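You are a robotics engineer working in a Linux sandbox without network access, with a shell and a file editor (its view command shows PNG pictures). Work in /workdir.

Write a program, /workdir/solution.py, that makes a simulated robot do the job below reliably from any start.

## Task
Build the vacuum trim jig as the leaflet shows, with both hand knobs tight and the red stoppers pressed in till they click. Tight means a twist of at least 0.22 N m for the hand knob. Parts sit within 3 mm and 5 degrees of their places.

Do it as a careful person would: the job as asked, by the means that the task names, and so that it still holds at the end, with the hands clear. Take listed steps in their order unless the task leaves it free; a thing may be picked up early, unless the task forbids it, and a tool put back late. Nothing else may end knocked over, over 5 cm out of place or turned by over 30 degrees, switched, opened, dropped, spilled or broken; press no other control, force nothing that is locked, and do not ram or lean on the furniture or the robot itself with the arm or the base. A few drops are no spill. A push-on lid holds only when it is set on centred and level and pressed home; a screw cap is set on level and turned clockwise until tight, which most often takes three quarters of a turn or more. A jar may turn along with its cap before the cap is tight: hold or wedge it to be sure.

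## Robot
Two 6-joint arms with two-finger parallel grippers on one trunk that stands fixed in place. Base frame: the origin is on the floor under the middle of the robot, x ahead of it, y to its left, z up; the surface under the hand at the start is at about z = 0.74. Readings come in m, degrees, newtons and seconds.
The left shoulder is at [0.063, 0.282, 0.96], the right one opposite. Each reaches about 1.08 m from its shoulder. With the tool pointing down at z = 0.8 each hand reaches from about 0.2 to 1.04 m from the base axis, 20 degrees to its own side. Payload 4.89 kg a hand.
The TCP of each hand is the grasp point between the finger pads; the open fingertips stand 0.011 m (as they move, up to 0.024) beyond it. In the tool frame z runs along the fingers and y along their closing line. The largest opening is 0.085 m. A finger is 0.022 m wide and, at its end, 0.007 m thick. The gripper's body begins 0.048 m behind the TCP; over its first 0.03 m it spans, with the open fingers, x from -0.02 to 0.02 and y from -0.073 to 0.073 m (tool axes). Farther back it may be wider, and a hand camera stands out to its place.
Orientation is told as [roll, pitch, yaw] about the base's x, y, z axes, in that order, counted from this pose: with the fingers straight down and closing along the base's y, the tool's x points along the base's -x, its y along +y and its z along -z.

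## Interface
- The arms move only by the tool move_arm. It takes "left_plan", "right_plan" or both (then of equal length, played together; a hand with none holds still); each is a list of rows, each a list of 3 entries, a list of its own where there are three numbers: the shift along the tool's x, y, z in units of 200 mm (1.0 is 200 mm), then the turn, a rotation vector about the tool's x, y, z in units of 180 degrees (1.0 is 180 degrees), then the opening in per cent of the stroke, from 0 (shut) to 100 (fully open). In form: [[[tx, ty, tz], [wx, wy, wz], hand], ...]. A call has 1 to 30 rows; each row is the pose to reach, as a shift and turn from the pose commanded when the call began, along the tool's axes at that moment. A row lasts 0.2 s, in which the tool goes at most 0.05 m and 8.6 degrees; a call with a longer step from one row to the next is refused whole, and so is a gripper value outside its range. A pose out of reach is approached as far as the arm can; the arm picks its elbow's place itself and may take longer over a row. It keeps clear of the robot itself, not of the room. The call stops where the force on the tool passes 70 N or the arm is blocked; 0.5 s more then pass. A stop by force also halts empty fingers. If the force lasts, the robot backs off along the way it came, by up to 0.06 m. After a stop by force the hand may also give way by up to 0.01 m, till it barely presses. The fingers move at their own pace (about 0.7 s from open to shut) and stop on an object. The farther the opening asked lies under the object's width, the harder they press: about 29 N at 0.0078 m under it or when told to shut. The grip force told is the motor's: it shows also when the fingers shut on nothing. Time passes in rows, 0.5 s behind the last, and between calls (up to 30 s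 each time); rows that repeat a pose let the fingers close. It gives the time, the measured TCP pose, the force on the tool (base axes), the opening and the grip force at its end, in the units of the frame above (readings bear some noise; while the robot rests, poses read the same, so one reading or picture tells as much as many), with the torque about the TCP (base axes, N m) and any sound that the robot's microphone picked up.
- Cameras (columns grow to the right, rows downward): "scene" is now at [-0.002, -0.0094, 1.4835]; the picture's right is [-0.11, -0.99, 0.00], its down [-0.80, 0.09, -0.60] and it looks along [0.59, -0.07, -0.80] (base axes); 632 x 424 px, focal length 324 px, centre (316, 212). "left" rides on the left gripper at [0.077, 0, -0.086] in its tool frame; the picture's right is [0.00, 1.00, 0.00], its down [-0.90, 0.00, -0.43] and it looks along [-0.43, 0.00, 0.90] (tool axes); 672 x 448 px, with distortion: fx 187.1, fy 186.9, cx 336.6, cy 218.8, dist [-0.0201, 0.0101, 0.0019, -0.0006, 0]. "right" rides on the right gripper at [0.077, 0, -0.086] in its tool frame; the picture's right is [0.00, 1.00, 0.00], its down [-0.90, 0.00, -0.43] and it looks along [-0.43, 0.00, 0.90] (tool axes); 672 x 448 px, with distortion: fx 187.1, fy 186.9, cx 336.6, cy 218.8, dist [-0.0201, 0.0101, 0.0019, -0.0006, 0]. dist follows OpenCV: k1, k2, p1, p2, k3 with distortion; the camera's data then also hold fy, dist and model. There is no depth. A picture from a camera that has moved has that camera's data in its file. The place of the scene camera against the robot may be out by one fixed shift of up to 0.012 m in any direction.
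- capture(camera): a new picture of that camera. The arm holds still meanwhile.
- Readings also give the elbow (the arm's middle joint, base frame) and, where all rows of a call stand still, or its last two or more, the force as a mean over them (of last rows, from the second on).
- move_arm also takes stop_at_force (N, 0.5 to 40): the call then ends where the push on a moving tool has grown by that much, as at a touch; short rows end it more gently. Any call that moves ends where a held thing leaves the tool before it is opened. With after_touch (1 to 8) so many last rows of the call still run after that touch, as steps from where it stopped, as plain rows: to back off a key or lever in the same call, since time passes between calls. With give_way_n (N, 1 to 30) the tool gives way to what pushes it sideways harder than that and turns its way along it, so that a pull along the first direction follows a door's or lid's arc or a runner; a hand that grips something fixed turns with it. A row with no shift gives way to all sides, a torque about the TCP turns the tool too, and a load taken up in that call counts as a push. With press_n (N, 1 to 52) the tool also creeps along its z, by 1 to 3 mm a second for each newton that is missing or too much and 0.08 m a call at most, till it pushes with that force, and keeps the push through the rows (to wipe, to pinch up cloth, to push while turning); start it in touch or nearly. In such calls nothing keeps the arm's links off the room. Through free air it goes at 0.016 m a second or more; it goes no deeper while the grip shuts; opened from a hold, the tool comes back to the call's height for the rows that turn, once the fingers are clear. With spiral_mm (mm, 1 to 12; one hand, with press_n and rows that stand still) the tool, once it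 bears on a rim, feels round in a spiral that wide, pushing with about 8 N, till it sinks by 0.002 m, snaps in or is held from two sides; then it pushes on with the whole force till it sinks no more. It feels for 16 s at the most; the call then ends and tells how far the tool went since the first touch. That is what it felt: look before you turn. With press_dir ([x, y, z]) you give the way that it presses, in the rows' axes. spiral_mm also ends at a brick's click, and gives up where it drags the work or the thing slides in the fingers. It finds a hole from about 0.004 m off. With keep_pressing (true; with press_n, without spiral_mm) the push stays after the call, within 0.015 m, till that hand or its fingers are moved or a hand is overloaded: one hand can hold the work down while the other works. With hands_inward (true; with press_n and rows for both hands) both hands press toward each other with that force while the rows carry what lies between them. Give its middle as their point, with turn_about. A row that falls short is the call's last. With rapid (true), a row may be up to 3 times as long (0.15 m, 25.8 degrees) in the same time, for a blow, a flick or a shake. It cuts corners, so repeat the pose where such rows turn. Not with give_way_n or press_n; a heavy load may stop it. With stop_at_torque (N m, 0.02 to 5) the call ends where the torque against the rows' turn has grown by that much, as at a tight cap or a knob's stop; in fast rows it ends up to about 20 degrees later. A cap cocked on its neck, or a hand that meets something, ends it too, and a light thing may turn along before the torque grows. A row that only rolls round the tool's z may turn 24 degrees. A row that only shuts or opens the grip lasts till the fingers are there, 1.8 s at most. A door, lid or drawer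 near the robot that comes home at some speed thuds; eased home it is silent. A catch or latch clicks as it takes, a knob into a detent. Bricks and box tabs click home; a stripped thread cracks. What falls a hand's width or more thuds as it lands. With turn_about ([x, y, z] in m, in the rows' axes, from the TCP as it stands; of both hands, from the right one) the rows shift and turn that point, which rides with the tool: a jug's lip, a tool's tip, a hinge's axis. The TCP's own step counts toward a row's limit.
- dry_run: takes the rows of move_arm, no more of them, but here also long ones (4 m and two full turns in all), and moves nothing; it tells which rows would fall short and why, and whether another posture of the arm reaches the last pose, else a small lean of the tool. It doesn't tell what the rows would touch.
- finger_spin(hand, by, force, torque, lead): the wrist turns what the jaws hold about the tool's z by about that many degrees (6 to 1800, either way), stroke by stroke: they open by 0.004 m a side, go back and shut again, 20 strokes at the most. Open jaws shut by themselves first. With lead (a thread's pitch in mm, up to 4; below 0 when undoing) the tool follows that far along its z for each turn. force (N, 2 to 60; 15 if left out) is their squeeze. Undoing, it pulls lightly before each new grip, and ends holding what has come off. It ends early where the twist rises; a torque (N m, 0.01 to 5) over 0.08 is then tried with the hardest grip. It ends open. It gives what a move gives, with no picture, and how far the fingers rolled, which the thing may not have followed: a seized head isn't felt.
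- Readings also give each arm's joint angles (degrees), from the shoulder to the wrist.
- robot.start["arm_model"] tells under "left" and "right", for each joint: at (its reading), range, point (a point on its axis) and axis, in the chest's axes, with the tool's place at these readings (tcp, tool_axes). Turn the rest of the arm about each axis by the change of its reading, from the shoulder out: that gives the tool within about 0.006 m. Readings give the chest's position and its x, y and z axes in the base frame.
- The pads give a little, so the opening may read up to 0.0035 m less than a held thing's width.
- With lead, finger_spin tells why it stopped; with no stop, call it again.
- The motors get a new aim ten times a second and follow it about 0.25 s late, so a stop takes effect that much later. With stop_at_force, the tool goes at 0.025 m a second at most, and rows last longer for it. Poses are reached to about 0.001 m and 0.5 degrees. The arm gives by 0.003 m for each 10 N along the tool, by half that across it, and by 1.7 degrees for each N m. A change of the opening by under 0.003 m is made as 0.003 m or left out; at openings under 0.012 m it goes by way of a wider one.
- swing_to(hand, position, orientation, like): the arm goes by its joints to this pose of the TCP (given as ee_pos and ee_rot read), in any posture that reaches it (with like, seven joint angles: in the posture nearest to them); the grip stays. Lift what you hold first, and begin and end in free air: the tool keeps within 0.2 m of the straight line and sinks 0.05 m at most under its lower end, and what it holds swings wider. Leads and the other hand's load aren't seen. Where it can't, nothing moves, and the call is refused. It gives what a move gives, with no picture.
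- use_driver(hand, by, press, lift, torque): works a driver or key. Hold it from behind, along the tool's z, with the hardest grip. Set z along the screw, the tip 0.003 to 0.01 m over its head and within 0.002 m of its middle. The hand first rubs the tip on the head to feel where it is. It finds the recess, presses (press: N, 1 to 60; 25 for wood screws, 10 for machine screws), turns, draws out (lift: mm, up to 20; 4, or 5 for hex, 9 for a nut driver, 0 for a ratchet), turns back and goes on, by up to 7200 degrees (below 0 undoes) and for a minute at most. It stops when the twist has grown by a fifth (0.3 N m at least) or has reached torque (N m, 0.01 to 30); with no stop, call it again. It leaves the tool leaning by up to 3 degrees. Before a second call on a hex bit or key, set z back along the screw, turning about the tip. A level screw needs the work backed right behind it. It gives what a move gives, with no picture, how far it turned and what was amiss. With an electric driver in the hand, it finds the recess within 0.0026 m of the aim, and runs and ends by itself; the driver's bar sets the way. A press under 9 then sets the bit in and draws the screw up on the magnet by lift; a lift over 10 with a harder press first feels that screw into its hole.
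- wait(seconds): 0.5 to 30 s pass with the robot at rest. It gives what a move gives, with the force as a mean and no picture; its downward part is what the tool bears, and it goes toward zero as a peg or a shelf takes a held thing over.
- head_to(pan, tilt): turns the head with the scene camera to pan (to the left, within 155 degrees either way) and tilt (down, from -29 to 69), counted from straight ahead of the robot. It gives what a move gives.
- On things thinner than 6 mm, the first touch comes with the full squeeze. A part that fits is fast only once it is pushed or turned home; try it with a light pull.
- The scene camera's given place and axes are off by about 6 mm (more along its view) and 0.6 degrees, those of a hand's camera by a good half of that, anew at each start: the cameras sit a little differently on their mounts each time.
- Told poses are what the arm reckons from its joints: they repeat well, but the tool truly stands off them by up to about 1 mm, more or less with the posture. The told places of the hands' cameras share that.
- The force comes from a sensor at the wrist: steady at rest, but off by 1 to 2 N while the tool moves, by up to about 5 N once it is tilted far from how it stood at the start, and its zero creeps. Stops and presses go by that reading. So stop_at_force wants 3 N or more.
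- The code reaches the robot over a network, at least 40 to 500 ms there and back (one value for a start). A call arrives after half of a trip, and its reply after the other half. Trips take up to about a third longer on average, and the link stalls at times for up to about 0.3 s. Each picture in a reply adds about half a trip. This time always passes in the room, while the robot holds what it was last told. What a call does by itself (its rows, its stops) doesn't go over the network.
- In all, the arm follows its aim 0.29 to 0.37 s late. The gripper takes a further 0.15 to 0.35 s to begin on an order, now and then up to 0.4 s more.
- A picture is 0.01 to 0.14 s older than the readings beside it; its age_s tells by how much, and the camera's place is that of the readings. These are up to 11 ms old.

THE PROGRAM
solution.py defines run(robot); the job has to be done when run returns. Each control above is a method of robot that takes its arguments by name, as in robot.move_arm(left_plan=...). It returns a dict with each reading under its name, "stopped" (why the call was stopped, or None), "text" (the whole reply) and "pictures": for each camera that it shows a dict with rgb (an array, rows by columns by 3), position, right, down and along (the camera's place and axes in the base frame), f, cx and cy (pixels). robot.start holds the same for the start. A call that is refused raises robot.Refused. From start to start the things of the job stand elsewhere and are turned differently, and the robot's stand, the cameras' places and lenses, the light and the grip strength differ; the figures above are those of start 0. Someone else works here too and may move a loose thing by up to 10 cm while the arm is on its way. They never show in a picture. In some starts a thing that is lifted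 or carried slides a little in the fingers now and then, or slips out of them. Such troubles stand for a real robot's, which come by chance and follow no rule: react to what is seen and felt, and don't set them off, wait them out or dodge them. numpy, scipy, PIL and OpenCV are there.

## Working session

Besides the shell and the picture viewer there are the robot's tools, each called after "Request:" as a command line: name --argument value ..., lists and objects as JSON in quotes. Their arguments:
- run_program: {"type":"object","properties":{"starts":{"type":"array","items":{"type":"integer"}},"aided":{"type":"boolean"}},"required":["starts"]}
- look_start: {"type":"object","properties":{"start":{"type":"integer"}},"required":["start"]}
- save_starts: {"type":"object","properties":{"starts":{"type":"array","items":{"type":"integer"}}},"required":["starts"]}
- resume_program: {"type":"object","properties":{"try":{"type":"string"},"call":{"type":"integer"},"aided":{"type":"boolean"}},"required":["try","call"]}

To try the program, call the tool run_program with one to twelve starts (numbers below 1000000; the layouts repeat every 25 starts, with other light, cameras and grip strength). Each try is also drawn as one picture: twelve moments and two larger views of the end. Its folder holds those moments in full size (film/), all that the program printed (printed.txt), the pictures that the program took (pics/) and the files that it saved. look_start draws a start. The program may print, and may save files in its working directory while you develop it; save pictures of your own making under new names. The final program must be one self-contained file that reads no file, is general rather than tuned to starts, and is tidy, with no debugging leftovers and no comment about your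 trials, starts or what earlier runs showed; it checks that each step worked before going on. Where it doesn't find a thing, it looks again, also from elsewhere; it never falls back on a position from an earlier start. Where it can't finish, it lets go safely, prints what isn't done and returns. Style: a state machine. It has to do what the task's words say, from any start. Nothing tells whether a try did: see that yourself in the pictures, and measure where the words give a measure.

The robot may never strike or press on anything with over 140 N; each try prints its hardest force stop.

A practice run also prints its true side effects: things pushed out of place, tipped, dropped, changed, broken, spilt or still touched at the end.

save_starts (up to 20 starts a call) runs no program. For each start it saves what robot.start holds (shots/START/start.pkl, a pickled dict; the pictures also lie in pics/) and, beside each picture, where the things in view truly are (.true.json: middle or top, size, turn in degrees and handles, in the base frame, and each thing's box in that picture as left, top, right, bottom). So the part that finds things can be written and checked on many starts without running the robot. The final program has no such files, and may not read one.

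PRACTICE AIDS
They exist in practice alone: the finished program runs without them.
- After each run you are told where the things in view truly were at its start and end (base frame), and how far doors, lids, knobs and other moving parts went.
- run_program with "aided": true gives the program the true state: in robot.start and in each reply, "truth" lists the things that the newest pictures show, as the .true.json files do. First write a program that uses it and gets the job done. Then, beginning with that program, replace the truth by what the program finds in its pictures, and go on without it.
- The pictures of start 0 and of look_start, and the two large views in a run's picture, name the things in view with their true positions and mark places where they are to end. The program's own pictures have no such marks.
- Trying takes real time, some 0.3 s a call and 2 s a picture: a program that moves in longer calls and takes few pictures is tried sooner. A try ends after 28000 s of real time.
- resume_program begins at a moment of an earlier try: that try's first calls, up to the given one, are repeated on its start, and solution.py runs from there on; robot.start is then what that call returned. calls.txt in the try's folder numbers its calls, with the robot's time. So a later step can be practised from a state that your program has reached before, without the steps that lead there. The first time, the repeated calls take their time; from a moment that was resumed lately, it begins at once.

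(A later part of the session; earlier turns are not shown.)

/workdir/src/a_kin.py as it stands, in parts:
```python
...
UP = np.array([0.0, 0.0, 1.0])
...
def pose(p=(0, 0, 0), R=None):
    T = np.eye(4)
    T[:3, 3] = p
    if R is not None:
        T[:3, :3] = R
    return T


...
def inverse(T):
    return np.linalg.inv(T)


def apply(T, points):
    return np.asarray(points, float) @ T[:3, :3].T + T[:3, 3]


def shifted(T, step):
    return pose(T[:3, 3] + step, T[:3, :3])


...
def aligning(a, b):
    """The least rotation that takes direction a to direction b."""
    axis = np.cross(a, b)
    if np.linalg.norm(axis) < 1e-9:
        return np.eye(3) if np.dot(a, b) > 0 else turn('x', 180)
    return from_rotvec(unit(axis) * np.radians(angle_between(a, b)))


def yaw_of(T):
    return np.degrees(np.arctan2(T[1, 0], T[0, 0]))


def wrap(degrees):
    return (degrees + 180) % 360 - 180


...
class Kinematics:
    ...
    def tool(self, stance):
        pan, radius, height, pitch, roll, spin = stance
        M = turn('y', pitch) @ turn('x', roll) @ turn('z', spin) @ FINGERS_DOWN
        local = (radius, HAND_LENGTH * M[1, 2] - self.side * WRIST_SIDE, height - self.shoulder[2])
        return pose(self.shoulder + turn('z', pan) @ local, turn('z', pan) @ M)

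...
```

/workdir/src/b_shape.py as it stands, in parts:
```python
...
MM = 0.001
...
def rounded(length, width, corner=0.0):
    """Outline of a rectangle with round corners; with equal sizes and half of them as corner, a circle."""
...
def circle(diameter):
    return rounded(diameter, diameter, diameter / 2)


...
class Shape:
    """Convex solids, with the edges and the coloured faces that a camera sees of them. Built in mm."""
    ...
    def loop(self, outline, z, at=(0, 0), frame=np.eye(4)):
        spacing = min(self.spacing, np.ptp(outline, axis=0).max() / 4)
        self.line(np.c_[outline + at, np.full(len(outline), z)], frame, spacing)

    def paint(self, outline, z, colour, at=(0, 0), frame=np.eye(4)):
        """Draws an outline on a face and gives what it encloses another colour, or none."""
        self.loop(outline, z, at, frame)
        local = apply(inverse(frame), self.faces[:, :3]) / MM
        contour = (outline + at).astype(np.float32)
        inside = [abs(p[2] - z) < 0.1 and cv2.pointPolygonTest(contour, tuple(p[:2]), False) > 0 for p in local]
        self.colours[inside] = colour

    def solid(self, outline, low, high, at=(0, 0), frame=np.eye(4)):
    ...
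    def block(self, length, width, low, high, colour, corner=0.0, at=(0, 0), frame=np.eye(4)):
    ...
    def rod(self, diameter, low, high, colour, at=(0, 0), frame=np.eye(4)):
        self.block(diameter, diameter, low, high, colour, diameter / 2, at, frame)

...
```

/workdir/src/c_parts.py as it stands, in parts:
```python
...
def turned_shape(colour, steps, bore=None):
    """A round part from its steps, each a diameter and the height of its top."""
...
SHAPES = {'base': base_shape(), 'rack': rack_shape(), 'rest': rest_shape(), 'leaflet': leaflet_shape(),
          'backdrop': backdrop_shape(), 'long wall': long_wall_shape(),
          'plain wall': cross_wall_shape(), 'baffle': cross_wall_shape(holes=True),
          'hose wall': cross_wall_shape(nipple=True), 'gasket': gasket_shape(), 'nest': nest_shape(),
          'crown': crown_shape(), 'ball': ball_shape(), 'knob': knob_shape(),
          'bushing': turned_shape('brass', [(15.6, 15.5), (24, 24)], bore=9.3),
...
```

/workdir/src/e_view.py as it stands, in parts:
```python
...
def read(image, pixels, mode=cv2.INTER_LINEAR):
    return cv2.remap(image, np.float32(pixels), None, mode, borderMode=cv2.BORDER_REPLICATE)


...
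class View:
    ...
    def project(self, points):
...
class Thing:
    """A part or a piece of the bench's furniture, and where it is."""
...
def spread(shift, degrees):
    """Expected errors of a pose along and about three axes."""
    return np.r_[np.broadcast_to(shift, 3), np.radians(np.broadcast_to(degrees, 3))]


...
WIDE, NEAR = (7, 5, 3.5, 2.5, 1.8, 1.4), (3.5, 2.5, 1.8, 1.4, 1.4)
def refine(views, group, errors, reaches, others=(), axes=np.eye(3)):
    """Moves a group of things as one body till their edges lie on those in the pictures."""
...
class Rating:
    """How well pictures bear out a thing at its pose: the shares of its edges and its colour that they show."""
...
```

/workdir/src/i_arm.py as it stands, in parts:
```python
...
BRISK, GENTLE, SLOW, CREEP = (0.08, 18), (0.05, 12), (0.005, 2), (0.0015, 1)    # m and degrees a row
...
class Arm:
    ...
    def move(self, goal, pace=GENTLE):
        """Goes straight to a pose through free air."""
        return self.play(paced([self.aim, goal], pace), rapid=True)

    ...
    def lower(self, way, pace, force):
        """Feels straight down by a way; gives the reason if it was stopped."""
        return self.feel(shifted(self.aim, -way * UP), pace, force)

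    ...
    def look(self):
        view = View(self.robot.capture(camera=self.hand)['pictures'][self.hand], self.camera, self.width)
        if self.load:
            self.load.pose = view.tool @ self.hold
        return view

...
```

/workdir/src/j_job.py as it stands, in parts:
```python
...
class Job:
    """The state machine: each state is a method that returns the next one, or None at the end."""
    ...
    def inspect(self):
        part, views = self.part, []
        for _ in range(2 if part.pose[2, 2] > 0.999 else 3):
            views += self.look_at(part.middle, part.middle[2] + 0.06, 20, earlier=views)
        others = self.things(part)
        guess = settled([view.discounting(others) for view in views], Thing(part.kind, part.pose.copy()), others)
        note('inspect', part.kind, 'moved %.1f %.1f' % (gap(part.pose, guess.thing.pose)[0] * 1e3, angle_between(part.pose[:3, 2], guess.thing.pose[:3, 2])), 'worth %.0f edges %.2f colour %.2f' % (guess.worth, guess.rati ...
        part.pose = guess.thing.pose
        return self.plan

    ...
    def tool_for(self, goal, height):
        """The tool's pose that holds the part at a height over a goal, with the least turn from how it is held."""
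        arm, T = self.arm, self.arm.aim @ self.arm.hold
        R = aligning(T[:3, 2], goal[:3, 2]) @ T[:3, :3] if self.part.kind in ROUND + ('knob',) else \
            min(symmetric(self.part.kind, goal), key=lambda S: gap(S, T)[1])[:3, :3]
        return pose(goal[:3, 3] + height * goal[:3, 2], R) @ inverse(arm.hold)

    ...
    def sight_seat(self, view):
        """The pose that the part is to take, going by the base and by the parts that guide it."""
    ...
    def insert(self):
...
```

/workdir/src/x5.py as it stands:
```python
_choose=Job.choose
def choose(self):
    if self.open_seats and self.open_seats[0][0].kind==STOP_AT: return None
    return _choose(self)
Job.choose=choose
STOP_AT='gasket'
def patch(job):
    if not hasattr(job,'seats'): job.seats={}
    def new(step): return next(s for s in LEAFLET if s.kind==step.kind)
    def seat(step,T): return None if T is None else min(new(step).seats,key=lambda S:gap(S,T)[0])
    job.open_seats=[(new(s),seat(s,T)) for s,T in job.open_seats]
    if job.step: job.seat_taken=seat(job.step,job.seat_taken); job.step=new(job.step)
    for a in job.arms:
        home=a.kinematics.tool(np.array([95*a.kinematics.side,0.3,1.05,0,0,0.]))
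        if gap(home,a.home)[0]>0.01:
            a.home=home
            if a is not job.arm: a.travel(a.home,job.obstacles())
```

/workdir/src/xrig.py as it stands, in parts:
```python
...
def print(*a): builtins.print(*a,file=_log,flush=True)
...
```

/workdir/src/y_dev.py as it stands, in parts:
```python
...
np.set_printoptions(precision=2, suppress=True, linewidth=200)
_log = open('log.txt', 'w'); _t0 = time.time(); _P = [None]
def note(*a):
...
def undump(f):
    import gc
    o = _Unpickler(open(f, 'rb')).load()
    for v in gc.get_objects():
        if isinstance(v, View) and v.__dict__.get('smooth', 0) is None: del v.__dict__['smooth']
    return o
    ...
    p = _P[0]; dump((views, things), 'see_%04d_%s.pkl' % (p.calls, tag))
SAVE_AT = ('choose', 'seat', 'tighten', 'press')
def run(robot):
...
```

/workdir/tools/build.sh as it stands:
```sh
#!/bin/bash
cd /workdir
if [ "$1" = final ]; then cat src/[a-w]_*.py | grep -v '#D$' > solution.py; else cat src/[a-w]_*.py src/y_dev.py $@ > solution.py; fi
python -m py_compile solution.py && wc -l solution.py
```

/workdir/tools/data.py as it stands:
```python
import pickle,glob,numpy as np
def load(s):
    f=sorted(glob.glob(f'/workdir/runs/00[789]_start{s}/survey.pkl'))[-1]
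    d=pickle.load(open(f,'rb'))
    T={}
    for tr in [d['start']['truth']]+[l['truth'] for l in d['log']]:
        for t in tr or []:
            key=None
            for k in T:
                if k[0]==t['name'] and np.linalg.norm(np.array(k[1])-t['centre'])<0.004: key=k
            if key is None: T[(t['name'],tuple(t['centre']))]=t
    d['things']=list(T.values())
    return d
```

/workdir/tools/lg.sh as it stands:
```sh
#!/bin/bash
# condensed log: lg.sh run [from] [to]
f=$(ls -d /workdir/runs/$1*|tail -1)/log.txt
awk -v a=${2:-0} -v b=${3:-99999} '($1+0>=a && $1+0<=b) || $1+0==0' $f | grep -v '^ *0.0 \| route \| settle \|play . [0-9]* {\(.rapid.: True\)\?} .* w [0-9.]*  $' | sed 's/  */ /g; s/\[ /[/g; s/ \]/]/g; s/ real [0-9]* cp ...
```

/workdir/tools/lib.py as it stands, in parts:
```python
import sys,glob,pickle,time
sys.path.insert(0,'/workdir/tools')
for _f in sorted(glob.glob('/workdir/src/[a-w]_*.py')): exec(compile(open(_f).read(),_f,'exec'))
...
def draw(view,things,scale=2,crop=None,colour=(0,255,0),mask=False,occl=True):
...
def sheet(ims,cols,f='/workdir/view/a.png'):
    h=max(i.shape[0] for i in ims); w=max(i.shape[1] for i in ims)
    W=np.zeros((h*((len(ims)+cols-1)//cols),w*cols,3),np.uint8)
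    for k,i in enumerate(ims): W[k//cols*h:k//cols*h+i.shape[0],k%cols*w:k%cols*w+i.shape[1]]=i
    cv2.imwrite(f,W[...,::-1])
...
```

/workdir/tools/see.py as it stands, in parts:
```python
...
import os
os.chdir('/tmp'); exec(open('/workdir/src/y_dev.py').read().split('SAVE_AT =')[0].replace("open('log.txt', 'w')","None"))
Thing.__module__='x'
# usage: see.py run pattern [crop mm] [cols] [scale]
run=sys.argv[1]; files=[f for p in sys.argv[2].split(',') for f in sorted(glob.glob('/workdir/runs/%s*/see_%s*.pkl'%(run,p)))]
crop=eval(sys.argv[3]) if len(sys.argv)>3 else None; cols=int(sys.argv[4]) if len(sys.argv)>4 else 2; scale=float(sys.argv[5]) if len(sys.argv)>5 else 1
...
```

View /workdir/view/a.png

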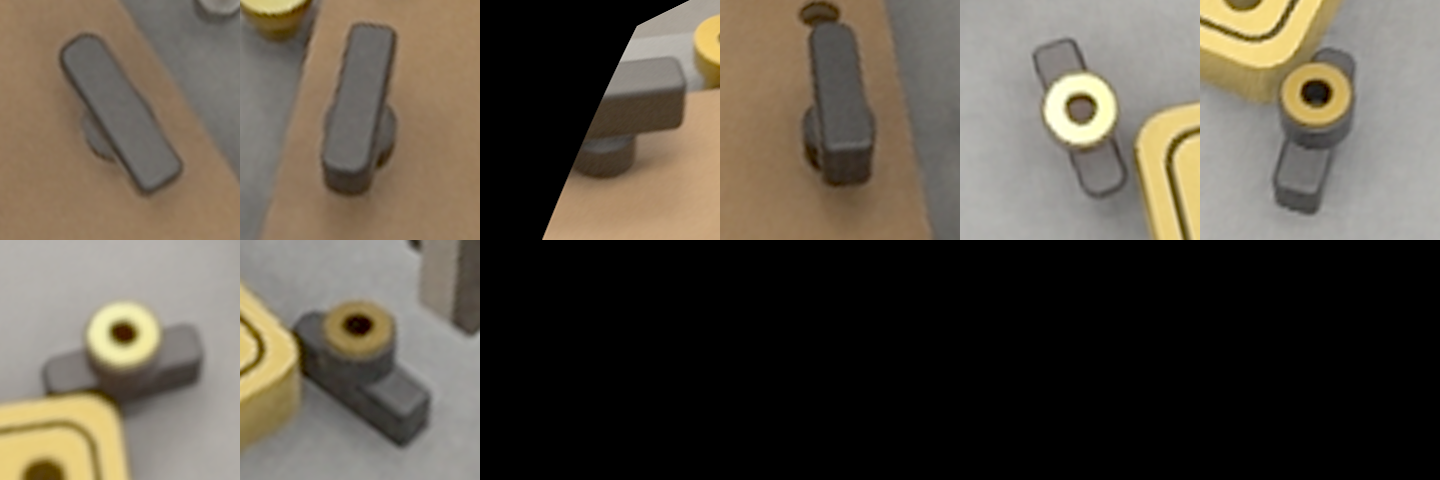

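```bash
cd /workdir; export OMP_NUM_THREADS=1 OPENBLAS_NUM_THREADS=1; cat tools/t_small.py | head -40; ls view/*.pkl; cat > /tmp/k2.py <<'E'
import sys; sys.path.insert(0,'/workdir/tools')
from lib import *
import os
os.chdir('/tmp'); exec(open('/workdir/src/y_dev.py').read().split('SAVE_AT =')[0].replace("open('log.txt', 'w')","None"))
Thing.__module__='x'
def note(*a): pass
def knob(inset,zi,corner=3,hub=19.6,L=44,Wd=12):
    shape = Shape(2.2)
    shape.rod(18, 0, 2, 'brass'); shape.paint(circle(8), 0, None); shape.rod(hub, 2, 14, 'black')
    n=len(shape.edges)
    shape.block(L, Wd, 14+zi, 30-zi, 'black', corner=corner)
    shape.edges=shape.edges[:n]
    shape.solids.pop(); shape.pieces.pop(); shape.solid(rounded(L-2*inset,Wd-2*inset,corner-inset),14+zi,30-zi)
    for z in (14+zi,30-zi): shape.loop(rounded(L-2*inset,Wd-2*inset,corner-inset),z)
    return shape
sets=[undump(f) for f in sorted(glob.glob('/workdir/runs/032_start20/see_*.pkl'))+sorted(glob.glob('/workdir/runs/029_start20/see_*.pkl'))]
ims=[]
for inset,zi in ((0,0.3),(0.3,0.3),(0.5,0.5),(0.7,0.7),(0.9,0.9)):
    print(inset,zi)
    for views,things in sets:
        v=views[0]
        k=min((t for t in things if t.kind=='knob'),key=lambda t:np.linalg.norm(t.middle-v.tool[:3,3]))
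        t=Thing('knob',pose(k.middle,aligning(k.pose[:3,2],UP)@k.pose[:3,:3])@pose(-k.shape.middle)); t.shape=knob(inset,zi)
        others=[o for o in things if o is not k]
        for _ in range(2): refine([v],[t],spread((0.004,0.0003,0.004),(0.7,10,0.5)),NEAR,others,v.tool[:3,:3])
        H=inverse(v.tool)@t.pose; r=Rating([v],t,others)
        print('   ',H[:3,3]*1e3,'tilt %.1f'%np.degrees(np.arctan2(H[0,2],-H[2,2])),'edges %.2f'%r.edges, 'z %.1f'%(t.pose[2,3]*1e3))
        if inset in (0,0.5):
            c=v.project(t.middle); im=draw(v,[t],5,(c[0]-25,c[1]-40,c[0]+25,c[1]+40)); ims.append((255*(im/255.)**0.6).astype(np.uint8))
sheet(ims,8)
E
python /tmp/k2.py
```

```text
from lib import *
for s in map(int,sys.argv[1:]):
    d=calibrated(s); t0=time.time(); V=d['views']; reg=Region(d['bench'],(-0.52,0.52),(-0.275,0.25)); out=[]
    known=[Thing(*k) for k in pickle.load(open(f'/workdir/view/big{s}.pkl','rb'))]
    F=find_small(V,SMALL*2,known,reg); t=time.time()-t0; line=''; V=[v.discounting(known) for v in V]
    for kind in SMALL:
        line+=' | '+kind[:2]
        for th in F:
            if th.kind!=kind: continue
            g=Guess(views_of(V,th.middle,4,known),th,known); err=truth_err(d,th); tilt=angle_between(th.pose[:3,2],UP)
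            line+=' %.0f'%g.worth+('/%.0f'%tilt if tilt>1 else '')+('?' if err[0]>8 else '!%.0f'%err[0] if err[0]>2.2 else '')+('t%.0f'%err[2] if err[0]<8 and abs(err[2])>3 else '')
    miss=[t['name'] for t in d['things'] if NAMES.get(t['name']) in SMALL and not any(np.linalg.norm(th.middle-t['centre'])<0.006 for th in F)]
    print(s,'%.0fs'%t,len(F),line,miss or '',flush=True); pickle.dump([(t.kind,t.pose) for t in F],open(f'/workdir/view/small{s}.pkl','wb'))
view/bad0.pkl
view/bad1.pkl
view/big0.pkl
view/big1.pkl
view/big10.pkl
view/big11.pkl
view/big12.pkl
view/big13.pkl
view/big14.pkl
view/big15.pkl
view/big16.pkl
view/big17.pkl
view/big18.pkl
view/big19.pkl
view/big2.pkl
view/big20.pkl
view/big21.pkl
view/big22.pkl
view/big23.pkl
view/big24.pkl
view/big3.pkl
view/big4.pkl
view/big5.pkl
view/big6.pkl
view/big7.pkl
view/big8.pkl
view/big9.pkl
view/col.pkl
view/mounts.pkl
view/small0.pkl
view/small1.pkl
view/small10.pkl
view/small11.pkl
view/small12.pkl
view/small13.pkl
view/small14.pkl
view/small15.pkl
view/small16.pkl
view/small17.pkl
view/small18.pkl
view/small19.pkl
view/small2.pkl
view/small20.pkl
view/small21.pkl
view/small22.pkl
view/small23.pkl
view/small24.pkl
view/small3.pkl
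view/small4.pkl
view/small5.pkl
view/small6.pkl
view/small7.pkl
view/small8.pkl
view/small9.pkl
0 0.3
    [ 0.8  -1.01 84.53] tilt -3.0 edges 0.73 z 758.3
    [-1.12  0.07 42.39] tilt -1.5 edges 0.74 z 787.6
    [ 0.78  0.09 40.61] tilt -3.1 edges 0.72 z 866.8
    [ 1.33 -0.2  41.3 ] tilt -5.3 edges 0.70 z 861.4
    [ 0.44 -0.7  84.58] tilt -2.9 edges 0.70 z 757.6
    [ 0.48 -0.04 41.21] tilt -2.2 edges 0.72 z 788.3
    [ 0.67  0.03 41.07] tilt -2.2 edges 0.73 z 865.5
    [ 1.29 -0.03 41.22] tilt -4.2 edges 0.62 z 851.8
0.3 0.3
    [ 0.97 -1.03 83.72] tilt -2.2 edges 0.71 z 759.1
    [-0.46  0.07 41.45] tilt -1.2 edges 0.75 z 788.5
    [ 1.05  0.07 40.02] tilt -2.5 edges 0.69 z 867.3
    [ 1.68 -0.21 40.66] tilt -4.9 edges 0.69 z 862.0
    [ 0.64 -0.7  83.73] tilt -2.1 edges 0.70 z 758.5
    [ 0.24 -0.02 41.07] tilt -1.4 edges 0.66 z 788.5
    [ 0.38  0.05 40.96] tilt -1.3 edges 0.66 z 865.7
    [ 1.45 -0.03 40.74] tilt -3.7 edges 0.63 z 852.2
0.5 0.5
    [ 1.09 -0.96 83.12] tilt -2.0 edges 0.72 z 759.7
    [ 0.38  0.04 40.24] tilt -1.3 edges 0.73 z 789.7
    [ 0.73  0.06 39.87] tilt -2.0 edges 0.68 z 867.5
    [ 1.81 -0.18 40.12] tilt -4.5 edges 0.66 z 862.5
    [ 0.82 -0.71 83.02] tilt -1.8 edges 0.70 z 759.2
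    [ 0.68 -0.05 40.25] tilt -1.3 edges 0.69 z 789.3
    [ 0.22  0.05 40.69] tilt -0.9 edges 0.68 z 865.9
    [ 1.74 -0.04 40.04] tilt -3.4 edges 0.57 z 852.9
0.7 0.7
    [ 1.27 -0.97 82.33] tilt -1.6 edges 0.73 z 760.5
    [ 1.38  0.06 38.91] tilt -1.4 edges 0.72 z 791.0
    [ 1.34  0.07 38.87] tilt -1.9 edges 0.66 z 868.5
    [ 2.43 -0.17 39.11] tilt -4.4 edges 0.62 z 863.5
    [ 0.87 -0.72 82.47] tilt -1.3 edges 0.69 z 759.7
    [ 1.65 -0.06 38.91] tilt -1.4 edges 0.66 z 790.6
    [ 1.09  0.07 39.47] tilt -0.9 edges 0.63 z 867.1
    [ 1.92 -0.04 39.45] tilt -3.1 edges 0.56 z 853.5
0.9 0.9
    [ 1.09 -1.01 81.99] tilt -0.9 edges 0.70 z 760.8
    [ 1.71  0.03 38.16] tilt -1.1 edges 0.69 z 791.8
    [ 1.75  0.05 38.06] tilt -1.6 edges 0.65 z 869.3
    [ 2.47 -0.16 38.65] tilt -4.0 edges 0.60 z 863.9
    [ 1.02 -0.7  81.75] tilt -1.0 edges 0.68 z 760.4
    [ 2.14 -0.07 38.07] tilt -1.2 edges 0.63 z 791.5
    [ 1.42  0.05 38.73] tilt -0.6 edges 0.57 z 867.9
    [ 2.14 -0.05 38.82] tilt -2.8 edges 0.56 z 854.1
```

View /workdir/view/a.png

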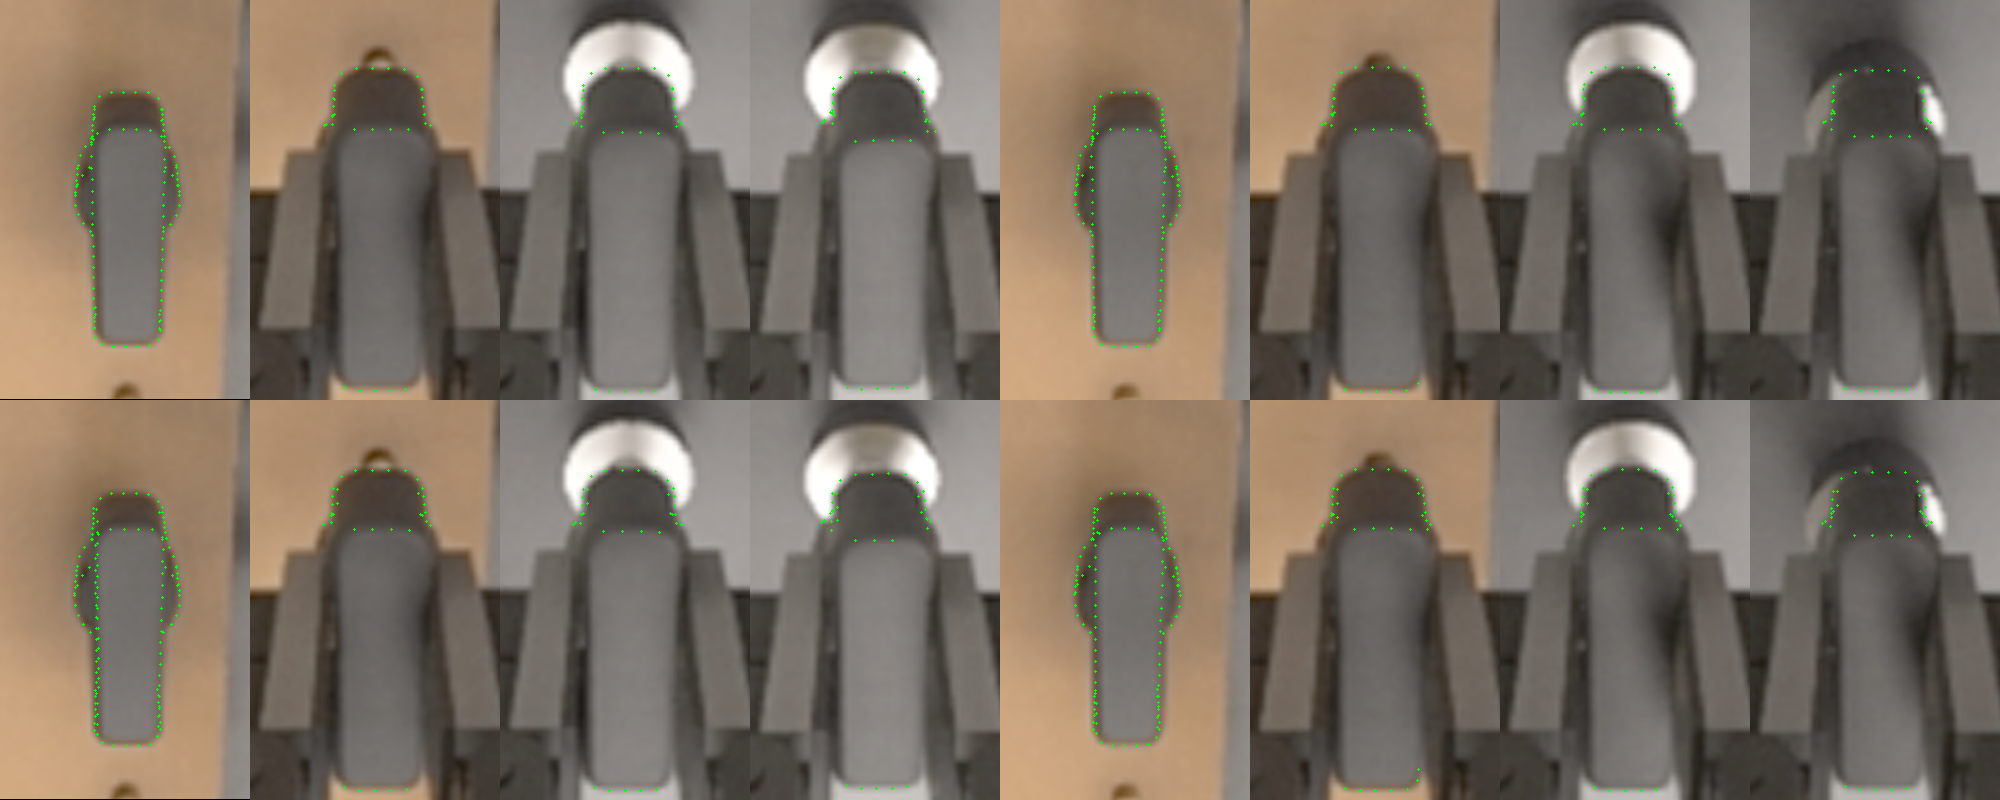

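```bash
cd /workdir; cat > src/x4.py <<'E'
STOP_AT='none'
def aim(self):
    arm, part, step = self.arm, self.part, self.step
    view = arm.look(); goal = self.goal = self.sight_seat(view)
    w=lambda: (part.pose[:3,3]-goal[:3,3])*1e3
    note('Q tool x',arm.aim[:3,0],'hold',arm.hold[:3,3]*1e3)
    pts=[(x,0) for x in (3,-3,2.25,-2.25,1.5,-1.5)]+[(0,y) for y in (3,-3,2.25,-2.25,1.5,-1.5)]+[(3,0),(1,1),(-1,-1),(1,-1),(-1,1),(0.75,0),(-0.75,0),(0,0.75),(0,-0.75),(0,0),(3,0),(0,0)]
    for k,(x,y) in enumerate(pts):
        arm.move(self.tool_for(shifted(goal,np.array([x,y,0])*MM), 0.012),SLOW)
        a=w(); free=arm.force; t0=arm.torque
        arm.lower(0.009, (0.0008,1), 3); b=w()
        note('Q',(x,y),a,b,arm.force-free,arm.torque-t0)
        arm.move(shifted(arm.aim,0.006*UP),SLOW)
        if abs(arm.force-free).max()>2: note('Q held',arm.force-free); return None
        if k%6==5:
            view=arm.look(); goal=self.sight_seat(view)
Job.aim=aim
_patch=patch
def patch(job):
    _patch(job); a=job.arm; a.hold=inverse(job.transfer.grasp)
E
tools/build.sh src/x5.py src/x4.py
```

```text
2163 solution.py
```

Request:
resume_program --try "032_start20" --call 427

```text
start 20: the program ran to its end; ended at 865 s after 78 calls; force stops 0; side effects: fx knob0 is still touched; picture: runs/034_start20/film.png
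truly, at the start (base frame, m): jig base middle [0.503, 0.15, 0.797], turned -90.0 degrees; long wall middle [0.49, 0.442, 0.771], turned 3.0 degrees; long wall middle [0.52, 0.375, 0.771], turned -4.0 degrees; plain end wall middle [0.333, -0.188, 0.767], turned 107.0 degrees; holed baffle middle [0.582, -0.138, 0.767], turned 68.0 degrees; hose end wall middle [0.402, -0.098, 0.767], turned 178.0 degrees; fiber gasket middle [0.463, 0.556, 0.756], turned 5.0 degrees; resin nest middle [0.499, -0.329, 0.754], turned 169.0 degrees; crown block middle [0.322, -0.098, 0.751], turned -82.0 degrees; dowel pin middle [0.263, 0.09, 0.757], turned 152.0 degrees; spacer ring middle [0.294, 0.445, 0.745], turned 26.0 degrees; tooling ball middle [0.267, 0.249, 0.76], turned -90.0 degrees; flanged bushing middle [0.264, -0.051, 0.752], turned 170.0 degrees; dowel pin middle [0.277, 0.322, 0.757], turned -113.0 degrees; spacer ring middle [0.325, 0.336, 0.745], turned -86.0 degrees; tooling ball middle [0.354, 0.393, 0.76], turned -143.0 degrees
truly, at the end (base frame, m): jig base middle [0.502, 0.15, 0.797], turned -90.0 degrees; long wall middle [0.45, 0.15, 0.788], turned -90.0 degrees; fiber gasket middle [0.502, 0.15, 0.822], turned -90.0 degrees; resin nest middle [0.502, 0.15, 0.838], turned -90.0 degrees; crown block middle [0.322, -0.098, 0.751], turned -82.0 degrees; dowel pin middle [0.263, 0.09, 0.757], turned 152.0 degrees; spacer ring middle [0.501, 0.23, 0.841], turned -2.0 degrees; tooling ball middle [0.435, 0.303, 0.771], turned -90.0 degrees; flanged bushing middle [0.569, -0.002, 0.762], turned -152.0 degrees; dowel pin middle [0.277, 0.322, 0.757], turned -113.0 degrees; spacer ring middle [0.503, 0.07, 0.841], turned 5.0 degrees; tooling ball middle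 [0.437, -0.003, 0.771], turned 159.0 degrees; hand knob middle [0.502, 0.23, 0.873], turned -75.0 degrees; port stopper middle [0.307, 0.066, 0.759], turned -90.0 degrees; hand knob middle [0.447, -0.078, 0.749], turned -109.0 degrees; port stopper middle [0.266, 0.122, 0.75], turned -162.0 degrees
```

```bash
cd /workdir; tools/lg.sh 034 | grep -v play
```

```text
 726.8 resume /workdir/runs/034_start20 726.8
 726.8 resumed /workdir/runs/033_start20/state_0427_726.8.pkl
 726.8 == seat call 427 knob
 729.8 == aim call 428 knob
 729.8 base seen [-0.07 0.1 0.38] [-0.07 0. 0.12] edges 0.70
 729.8 Q tool x [0.26 -0.97 0.] hold [-0. 0. 39.79]
 735.1 Q (3, 0) [3.47 0.66 11.93] [3.67 0.56 7.33] [0.2 -0.1 0.4] [0.05 0. -0.01]
 741.0 Q (-3, 0) [-3.24 0.12 12.33] [-3.14 0.02 7.13] [-0.4 -0.2 1.] [0.08 -0.06 0.02]
 746.6 Q (2.25, 0) [1.86 -0.18 12.13] [2.36 -0.18 7.03] [-0.1 0.3 1.3] [-0.05 -0.05 -0.01]
 752.2 Q (-2.25, 0) [-2.13 -0.14 12.23] [-1.41 -0.51 6.43] [0.1 -0.4 0.2] [-0.05 -0.07 0.01]
 757.9 Q (1.5, 0) [1.95 0.41 12.23] [1.74 0.68 7.33] [-0.1 -0.1 0.5] [0.04 0. 0.]
 763.4 Q (-1.5, 0) [-1.22 -0.64 11.73] [-1.54 -0.58 6.23] [-0.8 -0.2 -0.2] [0.02 -0.02 0.02]
 764.8 base seen [-0.53 -0.85 0.5] [-0.05 0.01 0.23] edges 0.59
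 769.8 Q (0, 3) [0.46 3.01 12.39] [0.46 3.01 7.19] [0.3 -0.2 1.2] [0.04 0.03 0.]
 775.2 Q (0, -3) [-0.27 -3.28 12.09] [-0.57 -2.78 6.29] [0.4 0.1 0.3] [0.02 0.08 0.03]
 780.8 Q (0, 2.25) [0.06 1.89 12.39] [0.36 1.79 7.29] [-0.1 0.2 1.] [-0.01 -0.03 0.02]
 786.2 Q (0, -2.25) [-0.26 -1.84 12.09] [-0.21 -2.23 6.39] [-0.4 -2. 1.2] [0.08 0.09 0.02]
 791.9 Q (0, 1.5) [0.3 1.83 12.29] [0.4 1.83 7.29] [-0.5 0.1 1.1] [0. -0.09 0.01]
 797.4 Q (0, -1.5) [-0.42 -1.56 11.69] [-0.34 -2.09 6.29] [-0.1 -1.3 -0.1] [0.14 0.04 0.01]
 798.8 base seen [0.8 -0.14 0.52] [-0.05 0.01 0.02] edges 0.63
 803.8 Q (3, 0) [2.5 0.76 12.18] [2.6 0.76 7.28] [0.3 0.8 0.8] [-0.09 0.04 0.01]
 809.0 Q (1, 1) [1.5 0.22 11.88] [1.65 0.1 7.18] [-0.7 -0.1 1.3] [0.02 -0.11 0.01]
 814.2 Q (-1, -1) [-1.15 0. 11.68] [-1.12 -0.51 6.38] [-0.1 -1.7 1.4] [0.07 0. -0.03]
 819.9 Q (1, -1) [1.27 -1.51 12.08] [1.44 -1.09 7.38] [0.3 0.2 0.9] [-0.01 0.06 -0.01]
 825.0 Q (-1, 1) [-1.65 1.3 12.18] [-1.95 1.32 7.98] [-1.3 2.7 0.] [0.06 -0.01 -0.01]
 830.6 Q (0.75, 0) [0.58 0.49 12.08] [0.65 0.2 7.58] [0. 0.5 0.6] [-0.01 0. -0.01]
 832.0 base seen [-0.57 -0.54 0.61] [-0.06 0.01 0.3] edges 0.66
 836.6 Q (-0.75, 0) [-0.01 -0.85 12.08] [-0.15 -0.32 6.28] [-0.7 -0.7 1.1] [0.13 0.01 0.]
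 842.0 Q (0, 0.75) [-0.31 0.42 12.48] [-0.11 0.42 6.38] [0.2 -0.3 0.8] [0.11 -0.02 0.02]
 847.3 Q (0, -0.75) [0.12 -0.21 12.18] [-0.18 0.19 6.58] [-1.6 0.6 1.] [-0.03 -0.05 0.01]
 852.6 Q (0, 0) [0.25 -0.92 12.58] [0.09 -0.24 6.38] [0.1 -0.3 -0.4] [0.07 0.06 0.03]
 858.0 Q (3, 0) [2.95 0.08 12.38] [2.95 0.28 7.18] [0.2 0. 1.] [0.01 0.04 0.]
 863.1 Q (0, 0) [0.41 -0.34 12.09] [-0.01 -0.78 6.58] [-0.9 -0.2 0.] [0.07 -0.07 0.02]
 864.5 base seen [0.59 -0.03 0.39] [-0.06 0.01 -0.05] edges 0.84
```

```bash
cd /workdir; export OMP_NUM_THREADS=1 OPENBLAS_NUM_THREADS=1; cat > tools/pk.py <<'E'
from lib import *
import os
os.chdir('/tmp'); exec(open('/workdir/src/y_dev.py').read().split('SAVE_AT =')[0].replace("open('log.txt', 'w')","None"))
Thing.__module__='x'
def note(*a): pass
def seen(run,pat):
    return [(os.path.basename(f)[4:-4],*undump(f)) for p in pat.split(',') for f in sorted(glob.glob('/workdir/runs/%s*/see_%s*.pkl'%(run,p)))]
E
cat > /tmp/k3.py <<'E'
import sys; sys.path.insert(0,'/workdir/tools')
from pk import *
SHAPES['stud']=turned_shape(None,[(7.7,113)])
ims=[]
for name,views,things in seen('028','*seated')+seen('028','*hold')[-3:]+seen('032','*hold')[1:2]:
    v=views[0]; base=things[0]; print(name)
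    nb=Thing('base',base.pose); nb.shape=copy(base.shape); nb.shape.barrels=nb.shape.barrels[nb.shape.barrels[:,2]<0.026]; nb.shape.edges=nb.shape.edges[nb.shape.edges[:,2]<0.026]; nb.shape.solids=nb.shape.solids[:1]
    studs=[Thing('stud',base.pose@pose((x,0,0))) for x in (-0.08,0.08)]
    allt=[nb]+studs+things[1:]
    for t in allt:
        if t.kind in ('base','stud','nest','ring') and np.linalg.norm((t.middle-base.middle)[:2])<0.1:
            f=Thing(t.kind,t.pose); f.shape=t.shape; o=[q for q in allt if q is not t]
            refine([v],[f],spread((0.002,0.002,0.0003),(0.05,0.05,1)),NEAR,o)
            r=Rating([v],f,o)
            print('   ',t.kind,apply(inverse(base.pose),f.pose[:3,3])*1e3,'yaw %.2f'%wrap(yaw_of(f.pose)-yaw_of(t.pose)),'edges %.2f len %.0f'%(r.edges,r.length))
    ims.append(draw(v,allt,1.4,(100,0,572,400)))
sheet(ims,3)
E
python /tmp/k3.py
```

```text
0328_seated
    base [ 0.68 -0.    0.07] yaw 0.04 edges 0.90 len 204
    stud [-80.12   0.22   0.  ] yaw -0.00 edges 0.22 len 21
    stud [80.26  0.14  0.01] yaw -0.00 edges 0.50 len 33
0359_seated
    base [-0.63  0.97  0.16] yaw -0.02 edges 0.79 len 196
    stud [-79.88   1.07  -0.  ] yaw 0.00 edges 0.62 len 13
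    stud [79.78  1.02 -0.  ] yaw -0.00 edges 0.75 len 12
    nest [-0.75  1.45 84.17] yaw -0.00 edges 0.78 len 663
0389_seated
    base [ 0.7  -0.34 -0.06] yaw 0.11 edges 0.91 len 215
    stud [-80.81  -0.55  -0.  ] yaw -0.00 edges 0.53 len 9
    stud [79.87 -0.17 -0.01] yaw -0.00 edges 0.80 len 18
    nest [-0.02  0.15 83.95] yaw 0.01 edges 0.85 len 623
    ring [-79.97  -0.07  96.78] yaw 0.00 edges 0.77 len 36
0414_seated
    base [ 0.26 -0.29  0.1 ] yaw 0.07 edges 0.92 len 216
    stud [-80.91  -0.46   0.02] yaw -0.00 edges 0.47 len 11
    stud [79.39 -0.77 -0.01] yaw -0.00 edges 0.57 len 9
    nest [ 0.    0.19 84.36] yaw -0.01 edges 0.85 len 609
    ring [-80.7    0.62  96.04] yaw 0.00 edges 0.85 len 41
    ring [80.05  0.07 97.26] yaw 0.00 edges 0.81 len 36
0403_hold
    base [ 0.45 -0.5   0.07] yaw 0.12 edges 0.94 len 228
    stud [-79.46   0.56  -0.01] yaw -0.00 edges 0.49 len 13
    stud [80.07 -0.01 -0.  ] yaw 0.00 edges 0.11 len 0
    nest [ 0.19  0.07 84.18] yaw 0.01 edges 0.80 len 573
    ring [-80.37   0.23  96.04] yaw 0.00 edges 0.83 len 48
    ring [ 79.36   0.49 125.13] yaw 0.00 edges 0.82 len 38
0410_hold
    base [ 0.1  -0.62 -0.03] yaw 0.07 edges 0.93 len 197
    stud [-79.81   0.53  -0.  ] yaw -0.00 edges 0.48 len 18
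    stud [79.39 -0.75 -0.01] yaw -0.00 edges 0.43 len 12
    nest [-0.17 -0.03 84.1 ] yaw -0.00 edges 0.74 len 574
    ring [-80.6    0.15  96.07] yaw -0.00 edges 0.75 len 60
    ring [79.79 -0.07 97.44] yaw -0.00 edges 0.63 len 34
0428_hold
    base [ 0.62 -0.74  0.03] yaw 0.15 edges 0.82 len 74
    stud [-80.   0.   0.] yaw 0.00 edges 0.00 len 0
    stud [80.  0.  0.] yaw 0.00 edges 0.00 len 0
    nest [-0.63 -0.41 83.93] yaw 0.07 edges 0.62 len 190
    ring [-80.  -0.  96.] yaw 0.00 edges 0.00 len 0
    ring [80.  0. 96.] yaw 0.00 edges 0.00 len 0
0429_hold
    base [-0.04 -0.52 -0.  ] yaw 0.16 edges 0.90 len 66
    stud [-80.   0.   0.] yaw 0.00 edges 0.00 len 0
    stud [80.  0.  0.] yaw 0.00 edges 0.00 len 0
    nest [-0.64 -0.05 84.32] yaw 0.10 edges 0.76 len 481
    ring [-80.51  -0.05  96.02] yaw 0.00 edges 0.74 len 31
    ring [80.  0. 96.] yaw 0.00 edges 0.00 len 0
```

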